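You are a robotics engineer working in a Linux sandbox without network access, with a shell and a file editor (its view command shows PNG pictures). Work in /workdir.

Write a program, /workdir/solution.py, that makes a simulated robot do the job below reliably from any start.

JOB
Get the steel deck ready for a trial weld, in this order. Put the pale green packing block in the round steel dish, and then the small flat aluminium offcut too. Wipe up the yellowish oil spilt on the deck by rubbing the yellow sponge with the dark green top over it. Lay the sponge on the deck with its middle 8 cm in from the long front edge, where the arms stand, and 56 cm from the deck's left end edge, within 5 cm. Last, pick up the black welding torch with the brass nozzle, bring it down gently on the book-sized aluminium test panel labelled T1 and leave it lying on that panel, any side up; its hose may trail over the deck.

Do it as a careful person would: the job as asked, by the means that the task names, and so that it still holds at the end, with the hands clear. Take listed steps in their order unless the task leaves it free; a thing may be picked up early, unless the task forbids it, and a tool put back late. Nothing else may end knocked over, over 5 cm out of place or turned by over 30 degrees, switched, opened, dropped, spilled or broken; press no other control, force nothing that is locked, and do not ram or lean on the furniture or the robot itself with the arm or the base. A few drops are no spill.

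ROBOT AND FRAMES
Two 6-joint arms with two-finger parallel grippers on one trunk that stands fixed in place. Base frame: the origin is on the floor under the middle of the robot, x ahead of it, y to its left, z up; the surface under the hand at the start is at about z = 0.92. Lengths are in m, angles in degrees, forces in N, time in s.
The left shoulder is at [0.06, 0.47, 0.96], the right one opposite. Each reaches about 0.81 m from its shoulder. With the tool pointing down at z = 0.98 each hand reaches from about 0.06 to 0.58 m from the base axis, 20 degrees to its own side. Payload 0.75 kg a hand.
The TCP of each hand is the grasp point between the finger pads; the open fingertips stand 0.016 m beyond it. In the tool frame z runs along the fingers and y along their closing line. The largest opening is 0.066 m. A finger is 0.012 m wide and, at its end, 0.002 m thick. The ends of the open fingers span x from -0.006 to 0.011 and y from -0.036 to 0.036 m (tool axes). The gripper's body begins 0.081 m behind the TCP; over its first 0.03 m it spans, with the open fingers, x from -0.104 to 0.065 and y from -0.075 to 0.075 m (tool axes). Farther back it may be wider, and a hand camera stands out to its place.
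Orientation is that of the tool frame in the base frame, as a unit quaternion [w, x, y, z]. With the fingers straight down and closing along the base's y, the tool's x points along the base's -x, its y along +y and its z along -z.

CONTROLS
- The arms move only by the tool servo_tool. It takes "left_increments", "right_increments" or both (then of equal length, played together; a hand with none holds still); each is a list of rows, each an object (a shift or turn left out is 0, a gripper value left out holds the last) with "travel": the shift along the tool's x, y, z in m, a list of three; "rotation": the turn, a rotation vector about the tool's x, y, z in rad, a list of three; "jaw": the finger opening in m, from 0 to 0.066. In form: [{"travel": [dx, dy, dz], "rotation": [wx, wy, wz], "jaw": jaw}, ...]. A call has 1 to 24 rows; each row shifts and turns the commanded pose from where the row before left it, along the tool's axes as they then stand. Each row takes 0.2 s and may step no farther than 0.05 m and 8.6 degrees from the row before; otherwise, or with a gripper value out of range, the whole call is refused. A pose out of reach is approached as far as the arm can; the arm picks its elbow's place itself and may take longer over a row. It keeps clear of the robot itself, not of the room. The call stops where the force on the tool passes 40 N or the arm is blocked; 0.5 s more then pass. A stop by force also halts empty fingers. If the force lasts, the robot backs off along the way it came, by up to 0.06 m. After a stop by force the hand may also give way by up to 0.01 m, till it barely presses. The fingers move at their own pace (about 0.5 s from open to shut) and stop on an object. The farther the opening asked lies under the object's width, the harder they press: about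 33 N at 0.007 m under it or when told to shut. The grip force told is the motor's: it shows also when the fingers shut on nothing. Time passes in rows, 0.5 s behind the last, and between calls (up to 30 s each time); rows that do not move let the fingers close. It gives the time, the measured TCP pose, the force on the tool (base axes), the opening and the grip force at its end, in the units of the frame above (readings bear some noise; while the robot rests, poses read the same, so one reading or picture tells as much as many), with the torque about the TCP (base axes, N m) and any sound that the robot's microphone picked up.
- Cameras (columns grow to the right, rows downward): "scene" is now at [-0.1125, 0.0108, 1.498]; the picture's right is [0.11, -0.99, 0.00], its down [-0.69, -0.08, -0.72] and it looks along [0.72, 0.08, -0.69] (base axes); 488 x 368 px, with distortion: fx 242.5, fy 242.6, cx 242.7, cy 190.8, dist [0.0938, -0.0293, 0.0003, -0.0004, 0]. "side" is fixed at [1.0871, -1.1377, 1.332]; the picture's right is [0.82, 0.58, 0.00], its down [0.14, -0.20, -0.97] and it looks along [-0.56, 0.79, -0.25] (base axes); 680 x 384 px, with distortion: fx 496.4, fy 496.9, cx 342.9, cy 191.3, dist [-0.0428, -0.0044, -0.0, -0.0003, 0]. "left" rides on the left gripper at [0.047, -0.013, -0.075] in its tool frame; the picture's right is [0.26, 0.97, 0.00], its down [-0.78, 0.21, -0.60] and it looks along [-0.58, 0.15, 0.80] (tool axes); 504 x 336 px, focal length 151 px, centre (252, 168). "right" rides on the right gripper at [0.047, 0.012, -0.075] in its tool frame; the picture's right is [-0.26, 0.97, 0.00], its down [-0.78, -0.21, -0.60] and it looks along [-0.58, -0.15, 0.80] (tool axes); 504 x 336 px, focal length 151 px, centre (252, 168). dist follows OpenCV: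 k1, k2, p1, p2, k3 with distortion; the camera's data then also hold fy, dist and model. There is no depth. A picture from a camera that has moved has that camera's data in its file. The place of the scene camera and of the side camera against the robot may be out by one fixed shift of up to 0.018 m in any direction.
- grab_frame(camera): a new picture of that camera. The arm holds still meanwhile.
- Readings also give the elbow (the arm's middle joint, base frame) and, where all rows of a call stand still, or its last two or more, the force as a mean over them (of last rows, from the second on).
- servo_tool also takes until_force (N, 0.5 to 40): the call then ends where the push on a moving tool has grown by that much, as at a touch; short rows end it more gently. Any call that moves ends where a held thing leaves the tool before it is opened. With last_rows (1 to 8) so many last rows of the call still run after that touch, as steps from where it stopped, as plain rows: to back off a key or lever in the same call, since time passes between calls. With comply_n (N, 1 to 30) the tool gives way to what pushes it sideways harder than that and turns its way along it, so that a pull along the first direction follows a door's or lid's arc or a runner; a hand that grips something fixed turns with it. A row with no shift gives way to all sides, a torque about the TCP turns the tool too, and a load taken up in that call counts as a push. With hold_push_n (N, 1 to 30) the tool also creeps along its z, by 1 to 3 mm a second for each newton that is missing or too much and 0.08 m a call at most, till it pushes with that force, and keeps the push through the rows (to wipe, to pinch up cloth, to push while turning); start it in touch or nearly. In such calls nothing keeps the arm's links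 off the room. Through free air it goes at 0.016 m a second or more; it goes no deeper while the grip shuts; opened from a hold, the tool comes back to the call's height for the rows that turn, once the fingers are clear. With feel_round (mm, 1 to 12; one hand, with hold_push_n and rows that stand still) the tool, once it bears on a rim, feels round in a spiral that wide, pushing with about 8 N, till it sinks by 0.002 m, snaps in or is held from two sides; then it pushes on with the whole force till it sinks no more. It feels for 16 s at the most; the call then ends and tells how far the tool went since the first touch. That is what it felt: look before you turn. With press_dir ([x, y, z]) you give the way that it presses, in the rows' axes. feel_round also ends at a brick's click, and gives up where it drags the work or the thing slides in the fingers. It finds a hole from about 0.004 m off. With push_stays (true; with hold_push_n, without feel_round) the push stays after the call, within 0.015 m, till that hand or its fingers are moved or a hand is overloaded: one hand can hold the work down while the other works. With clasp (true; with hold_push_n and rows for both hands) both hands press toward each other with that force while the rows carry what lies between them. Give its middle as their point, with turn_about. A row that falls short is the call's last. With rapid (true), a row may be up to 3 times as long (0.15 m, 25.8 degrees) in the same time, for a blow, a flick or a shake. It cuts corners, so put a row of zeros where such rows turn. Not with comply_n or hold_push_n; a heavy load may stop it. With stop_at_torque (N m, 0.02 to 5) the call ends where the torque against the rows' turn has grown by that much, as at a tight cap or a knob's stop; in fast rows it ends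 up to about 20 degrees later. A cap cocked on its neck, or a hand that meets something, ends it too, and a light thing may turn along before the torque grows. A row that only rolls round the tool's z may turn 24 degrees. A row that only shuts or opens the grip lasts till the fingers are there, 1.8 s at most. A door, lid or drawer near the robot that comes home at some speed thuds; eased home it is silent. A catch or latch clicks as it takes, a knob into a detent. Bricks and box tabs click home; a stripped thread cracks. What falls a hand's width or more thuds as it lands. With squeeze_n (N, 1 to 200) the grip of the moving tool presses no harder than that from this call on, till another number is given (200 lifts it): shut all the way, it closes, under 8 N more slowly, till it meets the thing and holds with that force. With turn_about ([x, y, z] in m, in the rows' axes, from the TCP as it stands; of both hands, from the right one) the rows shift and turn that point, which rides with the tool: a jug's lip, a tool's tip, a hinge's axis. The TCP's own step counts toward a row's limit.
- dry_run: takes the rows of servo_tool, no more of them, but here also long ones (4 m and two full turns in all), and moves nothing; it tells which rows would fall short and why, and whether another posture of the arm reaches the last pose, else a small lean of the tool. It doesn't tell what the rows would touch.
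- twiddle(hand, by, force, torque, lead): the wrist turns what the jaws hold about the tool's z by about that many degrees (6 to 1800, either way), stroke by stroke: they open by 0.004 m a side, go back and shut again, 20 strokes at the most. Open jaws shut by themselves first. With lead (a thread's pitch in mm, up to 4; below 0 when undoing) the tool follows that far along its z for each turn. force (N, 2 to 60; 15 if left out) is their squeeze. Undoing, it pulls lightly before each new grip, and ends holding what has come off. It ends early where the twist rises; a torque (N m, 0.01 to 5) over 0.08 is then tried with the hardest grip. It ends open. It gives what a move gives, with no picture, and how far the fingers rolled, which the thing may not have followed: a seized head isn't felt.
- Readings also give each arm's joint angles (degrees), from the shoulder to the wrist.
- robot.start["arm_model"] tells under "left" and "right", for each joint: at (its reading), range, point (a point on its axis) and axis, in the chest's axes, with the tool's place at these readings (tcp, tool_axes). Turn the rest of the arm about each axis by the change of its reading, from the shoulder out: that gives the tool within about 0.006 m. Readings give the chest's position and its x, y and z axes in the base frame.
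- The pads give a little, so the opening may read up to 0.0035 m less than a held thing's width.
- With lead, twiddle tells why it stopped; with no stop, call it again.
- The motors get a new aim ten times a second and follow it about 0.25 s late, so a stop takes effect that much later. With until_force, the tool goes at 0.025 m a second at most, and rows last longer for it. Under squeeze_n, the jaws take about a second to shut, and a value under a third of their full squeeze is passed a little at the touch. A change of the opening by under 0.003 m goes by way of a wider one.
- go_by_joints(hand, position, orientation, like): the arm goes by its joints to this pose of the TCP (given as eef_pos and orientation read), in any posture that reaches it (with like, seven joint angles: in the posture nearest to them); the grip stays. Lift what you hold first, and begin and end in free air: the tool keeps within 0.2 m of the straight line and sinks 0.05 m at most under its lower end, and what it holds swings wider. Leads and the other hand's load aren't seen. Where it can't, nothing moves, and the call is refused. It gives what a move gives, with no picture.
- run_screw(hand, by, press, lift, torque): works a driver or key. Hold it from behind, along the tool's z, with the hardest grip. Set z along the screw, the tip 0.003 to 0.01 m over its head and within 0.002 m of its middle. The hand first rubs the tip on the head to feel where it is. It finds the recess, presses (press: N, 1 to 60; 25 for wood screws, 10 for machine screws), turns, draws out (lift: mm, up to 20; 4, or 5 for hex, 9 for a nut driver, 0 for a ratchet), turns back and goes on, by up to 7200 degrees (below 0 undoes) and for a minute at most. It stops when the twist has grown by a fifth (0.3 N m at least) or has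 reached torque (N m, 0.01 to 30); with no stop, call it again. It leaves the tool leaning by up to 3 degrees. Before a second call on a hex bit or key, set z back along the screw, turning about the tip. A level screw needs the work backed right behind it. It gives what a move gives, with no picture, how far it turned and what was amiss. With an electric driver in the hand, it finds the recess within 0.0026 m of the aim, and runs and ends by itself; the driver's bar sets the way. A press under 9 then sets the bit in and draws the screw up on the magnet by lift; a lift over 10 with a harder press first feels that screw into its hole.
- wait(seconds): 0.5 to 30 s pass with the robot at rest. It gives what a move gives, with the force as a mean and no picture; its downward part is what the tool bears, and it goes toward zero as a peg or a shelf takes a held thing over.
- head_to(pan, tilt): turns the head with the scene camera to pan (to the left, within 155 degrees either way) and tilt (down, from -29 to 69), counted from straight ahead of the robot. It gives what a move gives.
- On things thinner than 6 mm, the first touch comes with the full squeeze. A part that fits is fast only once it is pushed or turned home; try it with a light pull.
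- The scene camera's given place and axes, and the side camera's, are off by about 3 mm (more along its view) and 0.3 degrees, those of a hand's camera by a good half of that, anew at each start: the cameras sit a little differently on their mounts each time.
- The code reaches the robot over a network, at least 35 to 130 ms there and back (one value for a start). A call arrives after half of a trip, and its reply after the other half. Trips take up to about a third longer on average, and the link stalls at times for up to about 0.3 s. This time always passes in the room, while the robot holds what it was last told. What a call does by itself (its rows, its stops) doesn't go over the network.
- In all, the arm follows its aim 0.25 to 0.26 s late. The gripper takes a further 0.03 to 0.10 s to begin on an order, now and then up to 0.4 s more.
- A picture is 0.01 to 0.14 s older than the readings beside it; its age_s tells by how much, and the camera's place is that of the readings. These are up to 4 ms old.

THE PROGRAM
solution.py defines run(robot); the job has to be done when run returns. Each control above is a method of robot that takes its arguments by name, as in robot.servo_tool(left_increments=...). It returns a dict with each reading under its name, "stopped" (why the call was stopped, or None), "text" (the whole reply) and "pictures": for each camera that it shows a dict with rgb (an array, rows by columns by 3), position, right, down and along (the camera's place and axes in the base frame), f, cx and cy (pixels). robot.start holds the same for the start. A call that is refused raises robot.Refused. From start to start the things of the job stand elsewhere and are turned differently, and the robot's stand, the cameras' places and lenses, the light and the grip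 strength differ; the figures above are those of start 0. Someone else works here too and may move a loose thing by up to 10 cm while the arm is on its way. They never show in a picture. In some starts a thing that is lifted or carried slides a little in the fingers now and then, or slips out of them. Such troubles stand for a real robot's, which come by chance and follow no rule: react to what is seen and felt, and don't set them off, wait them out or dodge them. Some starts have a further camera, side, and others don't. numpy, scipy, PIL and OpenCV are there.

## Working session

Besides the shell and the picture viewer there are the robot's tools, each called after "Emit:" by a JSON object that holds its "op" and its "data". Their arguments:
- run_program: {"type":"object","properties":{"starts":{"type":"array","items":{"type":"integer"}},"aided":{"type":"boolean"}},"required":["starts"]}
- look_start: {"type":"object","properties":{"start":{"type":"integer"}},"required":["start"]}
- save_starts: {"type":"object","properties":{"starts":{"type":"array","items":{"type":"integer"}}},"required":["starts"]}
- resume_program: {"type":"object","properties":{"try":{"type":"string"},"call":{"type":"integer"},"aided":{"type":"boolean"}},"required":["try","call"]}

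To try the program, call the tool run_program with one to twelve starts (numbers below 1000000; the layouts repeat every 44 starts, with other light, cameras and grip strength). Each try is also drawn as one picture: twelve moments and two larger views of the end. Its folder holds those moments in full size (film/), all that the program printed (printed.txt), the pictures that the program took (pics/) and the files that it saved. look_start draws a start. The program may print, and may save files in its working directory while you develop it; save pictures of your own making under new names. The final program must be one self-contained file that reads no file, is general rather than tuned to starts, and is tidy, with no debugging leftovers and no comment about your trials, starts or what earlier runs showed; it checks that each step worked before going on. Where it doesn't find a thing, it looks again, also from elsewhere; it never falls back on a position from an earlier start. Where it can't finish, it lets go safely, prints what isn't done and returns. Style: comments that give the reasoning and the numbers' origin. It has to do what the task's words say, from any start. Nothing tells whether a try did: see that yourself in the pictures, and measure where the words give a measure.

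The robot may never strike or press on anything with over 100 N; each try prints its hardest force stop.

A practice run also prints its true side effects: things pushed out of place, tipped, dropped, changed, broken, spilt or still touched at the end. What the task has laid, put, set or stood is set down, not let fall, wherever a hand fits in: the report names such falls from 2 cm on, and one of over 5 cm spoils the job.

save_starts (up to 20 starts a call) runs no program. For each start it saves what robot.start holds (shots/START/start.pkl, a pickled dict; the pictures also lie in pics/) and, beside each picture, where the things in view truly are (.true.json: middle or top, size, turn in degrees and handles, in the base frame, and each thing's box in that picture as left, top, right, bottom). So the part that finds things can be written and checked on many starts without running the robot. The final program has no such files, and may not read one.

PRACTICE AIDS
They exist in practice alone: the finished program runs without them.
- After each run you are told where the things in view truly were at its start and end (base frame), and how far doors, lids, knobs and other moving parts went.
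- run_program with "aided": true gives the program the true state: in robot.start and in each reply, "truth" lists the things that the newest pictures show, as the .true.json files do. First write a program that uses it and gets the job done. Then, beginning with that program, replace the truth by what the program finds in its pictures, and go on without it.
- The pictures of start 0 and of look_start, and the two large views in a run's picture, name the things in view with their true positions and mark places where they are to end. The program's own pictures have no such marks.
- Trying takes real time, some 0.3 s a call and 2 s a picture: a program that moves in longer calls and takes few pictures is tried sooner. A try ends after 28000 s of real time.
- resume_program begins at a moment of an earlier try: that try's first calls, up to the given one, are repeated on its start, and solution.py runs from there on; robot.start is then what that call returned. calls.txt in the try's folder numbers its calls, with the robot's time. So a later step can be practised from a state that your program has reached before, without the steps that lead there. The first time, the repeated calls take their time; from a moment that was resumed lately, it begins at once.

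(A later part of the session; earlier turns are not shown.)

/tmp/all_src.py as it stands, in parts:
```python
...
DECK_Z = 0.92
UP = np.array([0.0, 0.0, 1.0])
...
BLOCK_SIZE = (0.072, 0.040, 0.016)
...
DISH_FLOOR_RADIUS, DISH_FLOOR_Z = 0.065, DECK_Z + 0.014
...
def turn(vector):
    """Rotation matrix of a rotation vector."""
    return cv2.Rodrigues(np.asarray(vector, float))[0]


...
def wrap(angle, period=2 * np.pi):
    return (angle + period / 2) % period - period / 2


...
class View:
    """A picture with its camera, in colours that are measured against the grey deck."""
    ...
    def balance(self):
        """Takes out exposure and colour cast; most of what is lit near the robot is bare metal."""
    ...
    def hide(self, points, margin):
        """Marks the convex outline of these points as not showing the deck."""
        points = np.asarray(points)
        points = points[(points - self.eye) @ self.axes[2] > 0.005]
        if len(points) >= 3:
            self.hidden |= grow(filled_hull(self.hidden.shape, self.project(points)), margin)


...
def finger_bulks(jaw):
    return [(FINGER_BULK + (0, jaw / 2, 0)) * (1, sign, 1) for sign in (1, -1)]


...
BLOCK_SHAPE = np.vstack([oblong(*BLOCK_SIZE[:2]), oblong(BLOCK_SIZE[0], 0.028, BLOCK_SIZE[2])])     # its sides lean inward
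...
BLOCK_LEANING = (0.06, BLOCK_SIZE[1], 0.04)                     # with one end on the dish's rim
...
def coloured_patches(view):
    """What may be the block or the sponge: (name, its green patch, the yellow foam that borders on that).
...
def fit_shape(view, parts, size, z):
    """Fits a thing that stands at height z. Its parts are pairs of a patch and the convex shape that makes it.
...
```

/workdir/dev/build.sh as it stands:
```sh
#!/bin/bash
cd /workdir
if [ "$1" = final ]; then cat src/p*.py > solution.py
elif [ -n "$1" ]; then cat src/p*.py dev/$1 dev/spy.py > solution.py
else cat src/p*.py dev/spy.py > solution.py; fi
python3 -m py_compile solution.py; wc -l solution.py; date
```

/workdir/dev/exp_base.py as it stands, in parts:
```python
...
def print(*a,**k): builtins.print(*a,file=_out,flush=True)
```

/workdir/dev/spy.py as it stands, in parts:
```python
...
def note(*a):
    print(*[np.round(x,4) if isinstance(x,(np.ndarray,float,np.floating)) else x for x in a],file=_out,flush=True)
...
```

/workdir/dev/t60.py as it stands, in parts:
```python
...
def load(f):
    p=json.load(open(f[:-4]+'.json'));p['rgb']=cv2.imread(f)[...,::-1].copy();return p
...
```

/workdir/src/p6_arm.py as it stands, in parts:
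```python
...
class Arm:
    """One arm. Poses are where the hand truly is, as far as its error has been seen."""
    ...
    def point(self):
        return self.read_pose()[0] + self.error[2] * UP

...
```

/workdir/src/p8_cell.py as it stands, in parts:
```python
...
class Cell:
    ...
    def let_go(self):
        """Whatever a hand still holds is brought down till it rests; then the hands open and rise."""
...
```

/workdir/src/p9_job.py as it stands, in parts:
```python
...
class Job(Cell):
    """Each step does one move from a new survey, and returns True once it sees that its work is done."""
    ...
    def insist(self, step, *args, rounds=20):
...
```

View /workdir/v/m2.png

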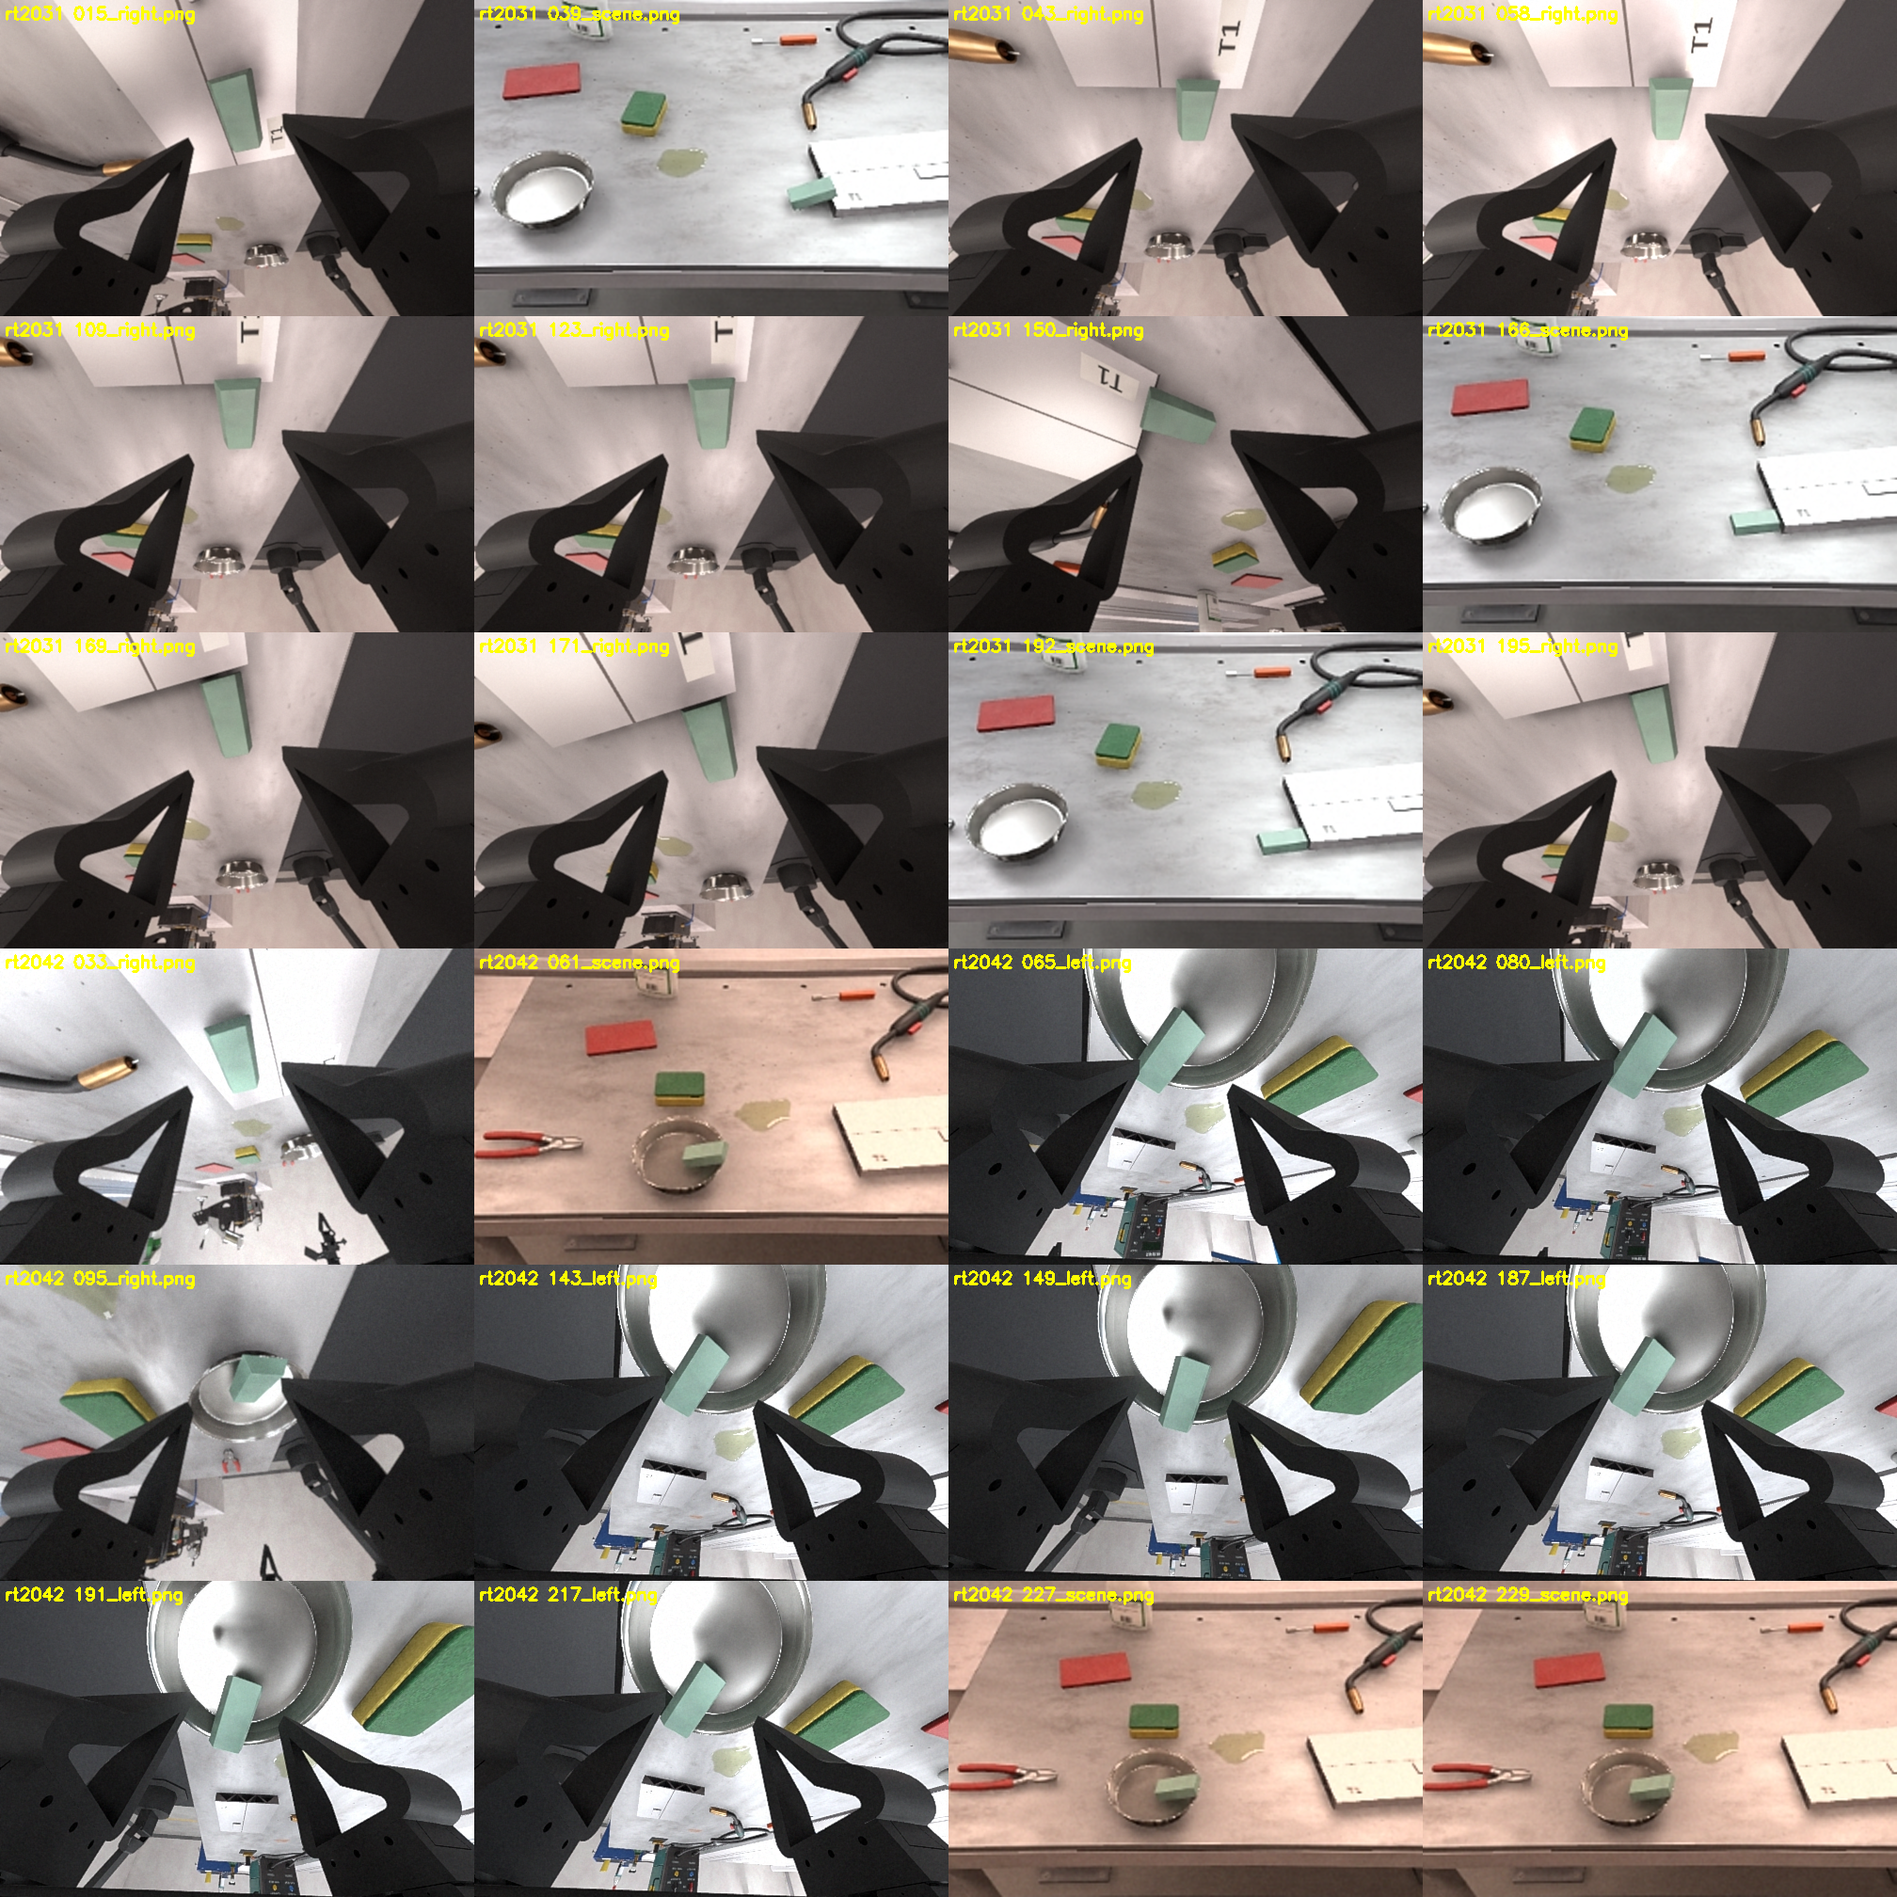

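View /workdir/v/m1.png

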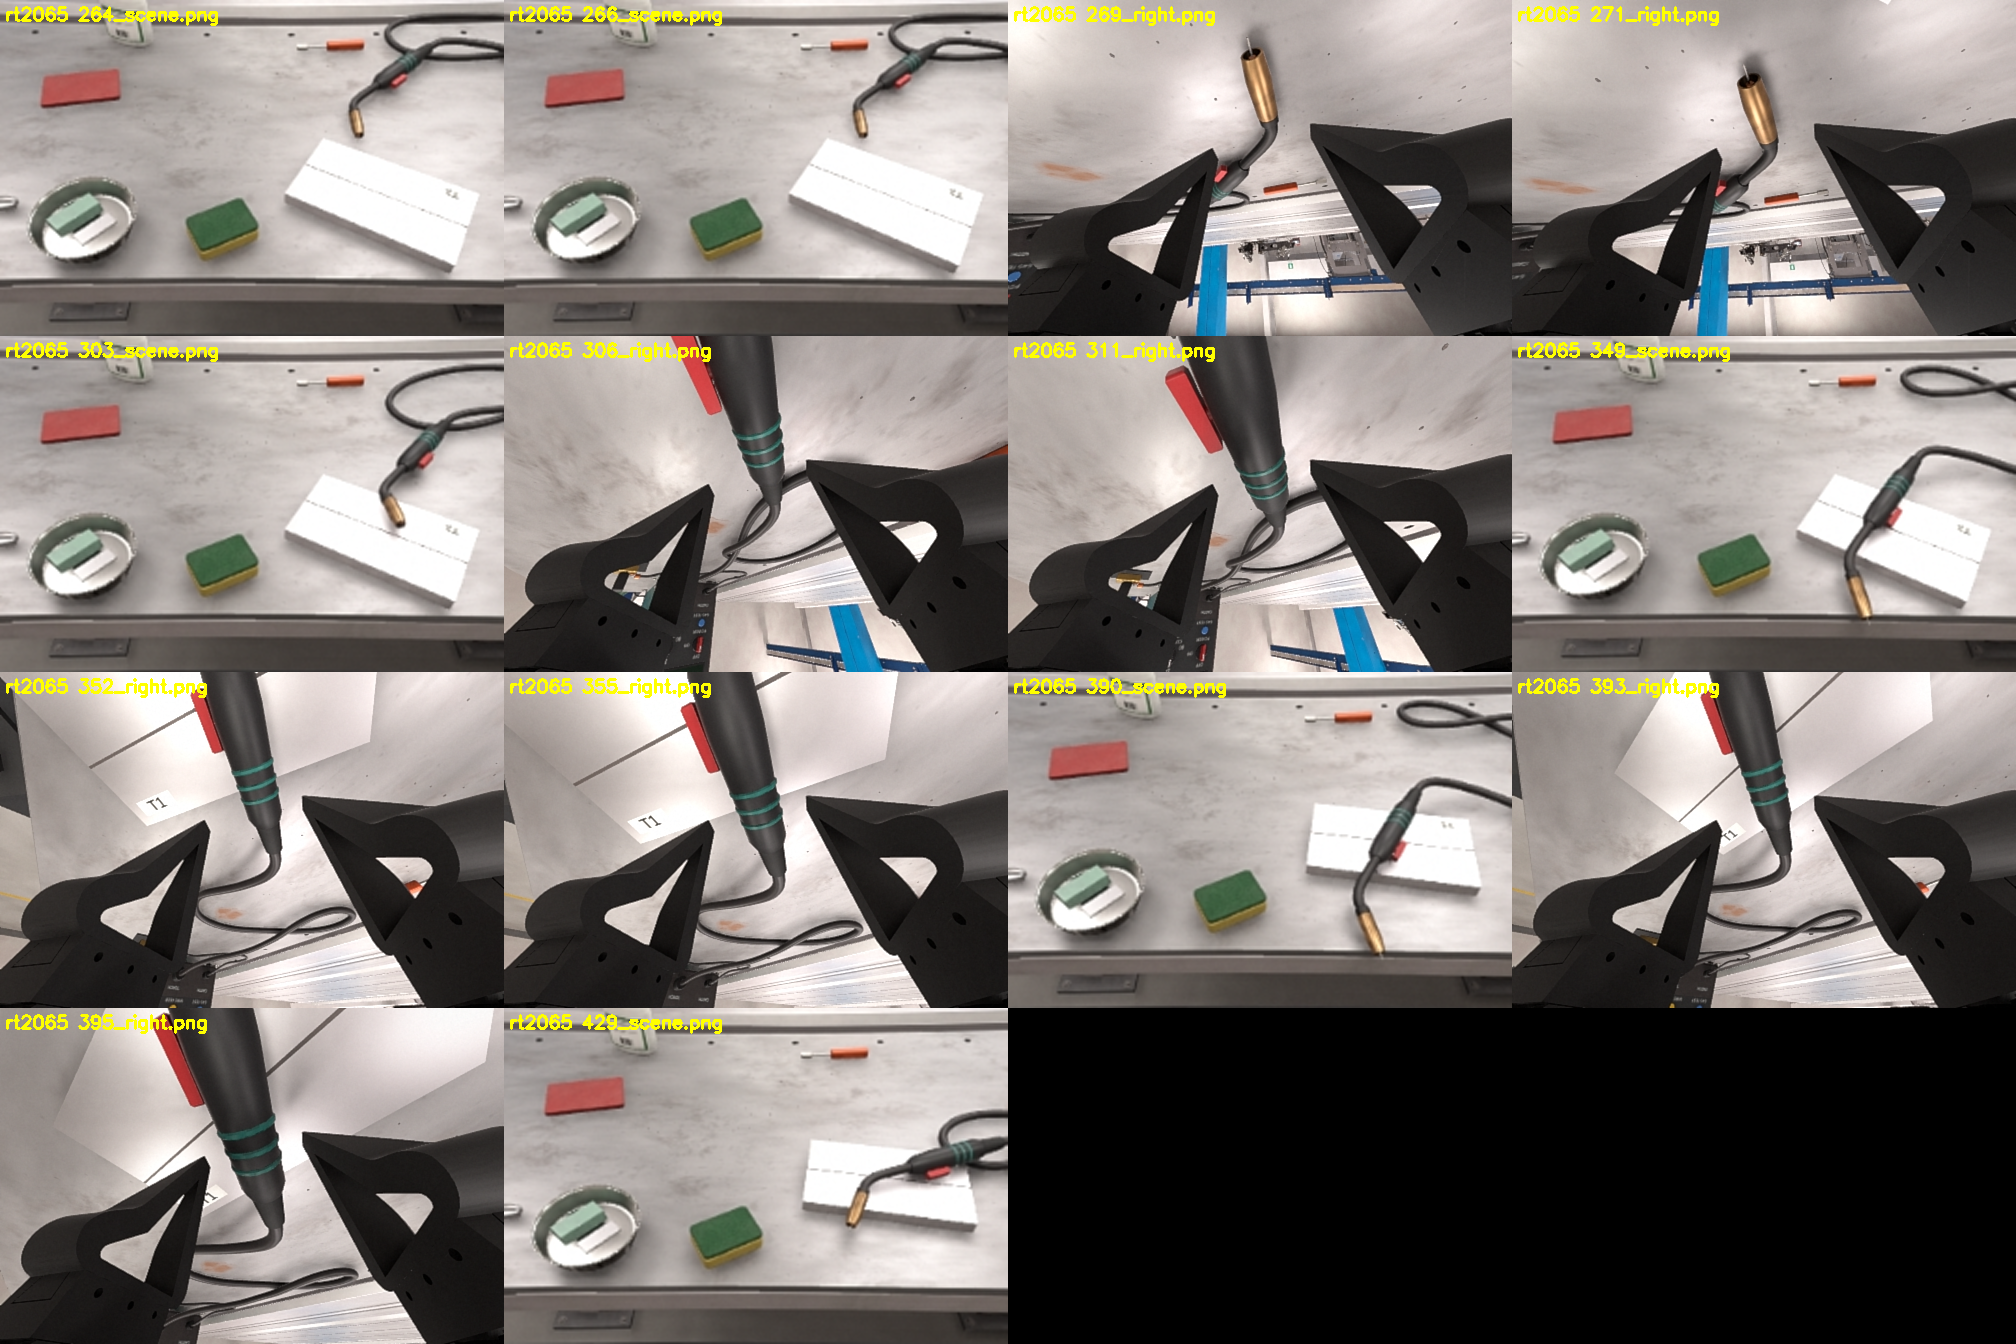

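```bash
cd /workdir && cat src/p5_torch.py | head -30; python3 - <<'E'
import glob,os
r='runs/033_start2065'
pics=[os.path.basename(f) for f in sorted(glob.glob(r+'/pics/*.png')) if not os.path.basename(f).startswith('000')]
calls=[l.split() for l in open(r+'/calls.txt') if 'grab_frame' in l]
for p,c in list(zip(pics,calls))[-14:]: print(p,c)
E
cat runs/033_start2065/pics/352_right.json; cat dev/t60.py; cat dev/e16.py; cat dev/spy.py | head -60
```

```text
# ---------------------------------------------------------------- the torch

# The torch's pose is that of its handle, with the yaw toward the hose.
HANDLE_RADIUS = 0.018
HANDLE_RISE = 0.021                 # of its axis over what it lies on
HANDLE_SIZE = (0.137, 2 * HANDLE_RADIUS, HANDLE_RISE + HANDLE_RADIUS)
RINGS_AT = np.array([0.021, 0.0, 0.0])
NOZZLE_AT = np.array([-0.185, -0.034, 0.0])
NOZZLE_ROOT_AT = np.array([-0.165, -0.02, 0.0])
TORCH_MIDDLE_AT = np.array([-0.06, -0.015, 0.0])
NOZZLE_RADIUS = 0.011
NOZZLE_SIZE = (0.056, 2 * NOZZLE_RADIUS, 2 * NOZZLE_RADIUS)
NOZZLE_SHAPE = np.array([(x, r * np.cos(a), NOZZLE_RADIUS + r * np.sin(a))
                         for x, r in ((-0.028, 0.009), (0.0, NOZZLE_RADIUS), (0.028, 0.009))
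                         for a in np.arange(8) * np.pi / 4])


def teal_spots(view, z, near, reach):
    """The middles of the few most teal patches at this height."""
    level = Map(view, at_height(near, z), (min(reach, 0.4), reach), 0.002)
    plausible = (view.yellow < 0.5 * view.green) & (view.light < 0.7)
    teal = blur(level.of(blur(view.green * plausible, 0.8)) * level.seen, 3)      # merges the three rings
    for _ in range(4):
        peak = np.unravel_index(teal.argmax(), teal.shape)
        if teal[peak] < 0.02:
            return
        patch = next(patch for patch in blobs(teal > 0.6 * teal[peak], 1) if patch[peak])
        yield level.points[patch].mean(0)
        teal[grow(patch, 12)] = 0

264_scene.png ['230', '332.9', 's', 'grab_frame']
266_scene.png ['232', '336.9', 's', 'grab_frame']
269_right.png ['235', '343.4', 's', 'grab_frame']
271_right.png ['237', '344.7', 's', 'grab_frame']
303_scene.png ['267', '378.0', 's', 'grab_frame']
306_right.png ['270', '384.8', 's', 'grab_frame']
311_right.png ['275', '388.5', 's', 'grab_frame']
349_scene.png ['311', '430.3', 's', 'grab_frame']
352_right.png ['314', '436.7', 's', 'grab_frame']
355_right.png ['317', '438.7', 's', 'grab_frame']
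390_scene.png ['351', '476.0', 's', 'grab_frame']
393_right.png ['354', '482.4', 's', 'grab_frame']
395_right.png ['356', '484.1', 's', 'grab_frame']
429_scene.png ['389', '519.1', 's', 'grab_frame']
{"position": [0.3986, -0.1902, 1.1072], "right": [0.7741, 0.633, -0.0042], "down": [0.5104, -0.6202, 0.5958], "along": [0.3745, -0.4634, -0.8032], "f": 150.8, "cx": 252.0, "cy": 168.0, "age_s": 0.042}import sys,glob,json,cv2,numpy as np
sys.path.insert(0,'/workdir')
import importlib.util
src=''.join(open(f).read() for f in sorted(glob.glob('/workdir/src/p*.py')))
exec(src)
def load(f):
    p=json.load(open(f[:-4]+'.json'));p['rgb']=cv2.imread(f)[...,::-1].copy();return p
if __name__=='__main__':
  r=sys.argv[1]
  fs=sorted(glob.glob(f'/workdir/runs/{r}/pics/*_scene.png'))[1:int(sys.argv[2])]
  c=None
  for f in fs:
    v=View(load(f)).balance()
    if c is None: c=find_corner(v)
    s,p=find_panel(v,c)
    print(f[-14:],'%.2f'%s,p.point.round(3),round(np.degrees(p.yaw)))
# practice only: the block and the offcut alone
def run(robot):
    job=Job(robot)
    for n in ('block','offcut'): print(job.insist(job.put_in_dish,n))
    job.let_go()


# ======================= development only
import pickle as _pickle, time as _time
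_out=open('out.txt','w')
def note(*a):
    print(*[np.round(x,4) if isinstance(x,(np.ndarray,float,np.floating)) else x for x in a],file=_out,flush=True)
np.set_printoptions(suppress=True,linewidth=200)
_arms={}
_init=Arm.__init__
def _ini(self,robot,side): _init(self,robot,side); _arms[side]=self
Arm.__init__=_ini
class Spy:
    def __init__(s,robot):
        s._r=robot;s.start=robot.start;s.Refused=robot.Refused;s.log=[];s.truth={};s.last=robot.start;s.n=0;s.tag='';s.upd(robot.start)
    def upd(s,r):
        for t in r.get('truth') or []: s.truth[t['name']]=t
    def __getattr__(s,k):
        f=getattr(s._r,k)
        def g(**kw):
            r=f(**kw);s.upd(r);s.n+=1
            if k=='grab_frame':
                c=kw['camera'];s.log.append(dict(tag=s.tag,n=s.n,cam=c,pic=r['pictures'][c],r={a:b for a,b in s.last.items() if a!='pictures'},truth=dict(s.truth),seen=r.get('truth')))
                note(f'  #{s.n} PIC {len(s.log)-1} {c} {s.tag}')
            elif 'clock' in r:
                s.last=r
                for h in SIDES:
                    if h+'_increments' in kw or kw.get('hand')==h:
                        o={a:b for a,b in kw.items() if 'increments' not in a and a not in('press_dir','like','orientation','hand')}
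                        q=r[h+'_orientation'];z=Rotation.from_quat([q[1],q[2],q[3],q[0]]).as_matrix()[:,2]
                        A=_arms.get(h)
                        d=f"d{np.round((np.array(r[h+'_eef_pos'])-A.aim)*1000).astype(int).tolist()} t{np.degrees(np.cross(A.aim_axes[:,2],z))[:2].round(1).tolist()}" if A else ''
                        note(f"  #{s.n} {r['clock']} {h[0]}{len(kw.get(h+'_increments',[]))} {o or ''} {r[h+'_eef_pos']} {d} F{np.round(r[h+'_contact_force']).astype(int).tolist()} e{r[h+'_joint angles'][3]:.0f} j{r[h+'_joint angles'][4]:.0f},{r[h+'_joint angles'][5]:.0f} w={r[h+'_gripper_width']} g={r[h+'_grasp_force']}",(r['stopped'] or '')[:200],*[l[:150] for l in r['text'].split('\n') if 'out of reach' in l],*[f'{a}={b}' for a,b in r.items() if 'sound' in a or 'heard' in a or 'microph' in a])
            return r
        return g
    def save(s):
        for e in s.log:
            e['pic']=dict(e['pic'])
        _pickle.dump(s.log,open('log.pkl','wb'))
def _f(x):
    if isinstance(x,Pose): return f"P({x.point[0]:.3f},{x.point[1]:.3f},{x.point[2]:.3f},{np.degrees(wrap(x.yaw)):.0f}{'' if x.size is None else ' w%.0f'%(x.size[1]*1000)})"
    if isinstance(x,Grip): return f"G({x.name} {x.side} p{np.degrees(x.pitch):.0f} r{np.degrees(x.roll):.0f} o{x.offset*1000:.0f})"
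    if isinstance(x,Arm): return x.side
    if isinstance(x,View) or callable(x): return '.'
    if isinstance(x,(tuple,list)): return '('+','.join(_f(y) for y in x)+')'
    if isinstance(x,(np.ndarray,float,np.floating)): return str(np.round(x,3))
    return str(x)
def _trace(cls,n):
    f=getattr(cls,n)
    def g(self,*a,**k):
        note('>',n,*[_f(x) for x in a]); old=self.robot.tag; self.robot.tag=n[:6]+':'+next((getattr(x,'name',x) for x in a if isinstance(x,(str,Grip))),'')
        try: r=f(self,*a,**k)
        except Setback as e:
            note('<!',n,e); raise
        finally: self.robot.tag=old
        if r is not None: note('<',n,_f(r))
        if n=='survey': note('   known',*[k+_f(v) for k,v in self.known.items()],'corner',_f(self.corner),'bias',_f(self.head_error),'oil',None if self.oil is None else (len(self.oil),_f(self.oil.mean(0))))
        if n=='survey' and self.robot.truth: note('   truth',*[f"{k}{v.get('centre',v.get('top'))}{v.get('yaw','')}" for k,v in self.robot.truth.items()])
        return r
    setattr(cls,n,g)
```

```bash
cd /workdir && cat > dev/e17.py <<'E'
# practice only: the torch alone, with the truth after each loaded move
_play=Arm.play
def _pl(self,rows,**o):
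    r=_play(self,rows,**o)
    if self.load is not None:
        t=self.robot._r.grab_frame(camera='scene').get('truth') or []
        t+=[x for x in (self.robot._r.grab_frame(camera='side').get('truth') or [])] if 'side' in self.robot.start['pictures'] and 0 else []
        note('      T',*[f"{x['name'][-6:]}{x.get('centre')}{x.get('yaw','')}" for x in t if x['name'] in('welding torch','gas nozzle','aluminium test panel')])
    return r
Arm.play=_pl
def run(robot):
    job=Job(robot)
    job.finished.add('torch');job.tries['torch']=1
    print(job.insist(job.lay_torch,rounds=2))
    job.let_go()
E
dev/build.sh e17.py
cat > dev/t66.py <<'E'
from t60 import *
def hand_view(f,jaw=0.066):
    p=load(f);side='left' if 'left' in f else 'right';s=1 if side=='left' else -1
    v=View(p)
    C=np.array([[0.26*s,0.97,0],[-0.78,0.21*s,-0.60],[-0.58,0.15*s,0.80]]);u,_,w=np.linalg.svd(C);C=u@w
    axes=v.axes.T@C
    v.tcp=v.eye-axes@np.array([0.047,-0.013*s,-0.075])
    for b in finger_bulks(jaw): v.hide(b@axes.T+v.tcp,4)
    v.hidden[300:]=True
    return v.balance()
def view_of(r,k):
    f=glob.glob(f'/workdir/runs/{r}/pics/{int(k):03d}_*.png')[0]
    return View(load(f)).balance() if 'scene' in f else hand_view(f)
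if __name__=='__main__':
  import time
  for a in sys.argv[1:]:
    r,ks=a.split(':')
    for k in ks.split(','):
        v=view_of(r,k);t0=time.time()
        patches=[p for n,p,_ in coloured_patches(v) if n=='block'][:1]
        out=[]
        for z in (DECK_Z,DISH_FLOOR_Z):
          for tilt in (0,0.35,0.5,0.7,np.pi/2):
            if z>DECK_Z and tilt in (0.35,0.7,np.pi/2): continue
            tp=(BLOCK_SHAPE-BLOCK_SIZE[2]/2*UP)@turn([0,tilt,0]).T
            for p in patches:
                s,pose,e=fit_shape(v,[(p,tp-tp[:,2].min()*UP)],BLOCK_LEANING if tilt else BLOCK_SIZE,z)
                if pose: out.append(f"{'D' if z==DECK_Z else 'F'}{tilt:.2f}:{s:.2f}({pose.point[0]:.3f},{pose.point[1]:.3f},{np.degrees(wrap(pose.yaw)):.0f})")
        print(r[-4:],k,'head' if v.tcp is None else 'hand',*out,'%.1fs'%(time.time()-t0),flush=True)
E
cd dev; nohup python3 t66.py 033_start2053:50,54,61,65,80,84,87,127,149,153 033_start2031:39,43,109,150,166,169 033_start2042:61,65,95,149,191,227 > t66.txt 2>&1 &
```

```text
1899 solution.py
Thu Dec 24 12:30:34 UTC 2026
```

Emit:
{"op": "resume_program", "data": {"try": "033_start2065", "call": 311, "aided": true}}

```text
start 2065: the program ran to its end; ended at 532 s after 117 calls; force stops 0; side effects: test panel was pushed out of place; picture: runs/034_start2065/film.png
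truly, at the start (base frame, m): packing block middle [0.346, -0.269, 0.95], turned 60.0 degrees; steel parts dish middle [0.301, 0.241, 0.941], turned -120.0 degrees; aluminium offcut middle [0.401, -0.174, 0.945], turned 60.0 degrees; sponge middle [0.476, 0.299, 0.936]; steel deck top [0.57, -0.15, 0.92], turned -90.0 degrees; welding torch middle [0.641, -0.292, 0.938], turned -90.0 degrees; aluminium test panel middle [0.359, -0.207, 0.931], turned 60.0 degrees; gas nozzle middle [0.541, -0.201, 0.93], turned -90.0 degrees; pliers middle [0.342, 0.449, 0.928], turned -90.0 degrees
truly, at the end (base frame, m): packing block middle [0.317, 0.263, 0.942], turned 136.0 degrees; steel parts dish middle [0.301, 0.241, 0.941], turned -120.0 degrees; aluminium offcut middle [0.293, 0.227, 0.937], turned 137.0 degrees; sponge middle [0.294, 0.04, 0.936]; steel deck top [0.57, -0.15, 0.92], turned -90.0 degrees; welding torch middle [0.389, -0.277, 0.952], turned -112.0 degrees; aluminium test panel middle [0.416, -0.224, 0.931], turned 81.0 degrees; torch trigger middle [0.405, -0.295, 0.954], slid to -0.0 (shut 0.0, open 0.005); pliers middle [0.342, 0.449, 0.928], turned -90.0 degrees; gas nozzle middle [0.334, -0.153, 0.949], turned -113.0 degrees; torch hose middle [0.538, -0.591, 0.94]; nozzle reamer middle [0.814, -0.184, 0.929], turned -86.0 degrees
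truly, parts that move: torch trigger slides from 0 (shut) to 5 (open) mm: -0 at the start, -0 to -0 on the way, -0 at the end; spray bottle trigger turns from 0 (shut) to 20 (open) degrees: -0 at the start, -0 to -0 on the way, -0 at the end
False
```

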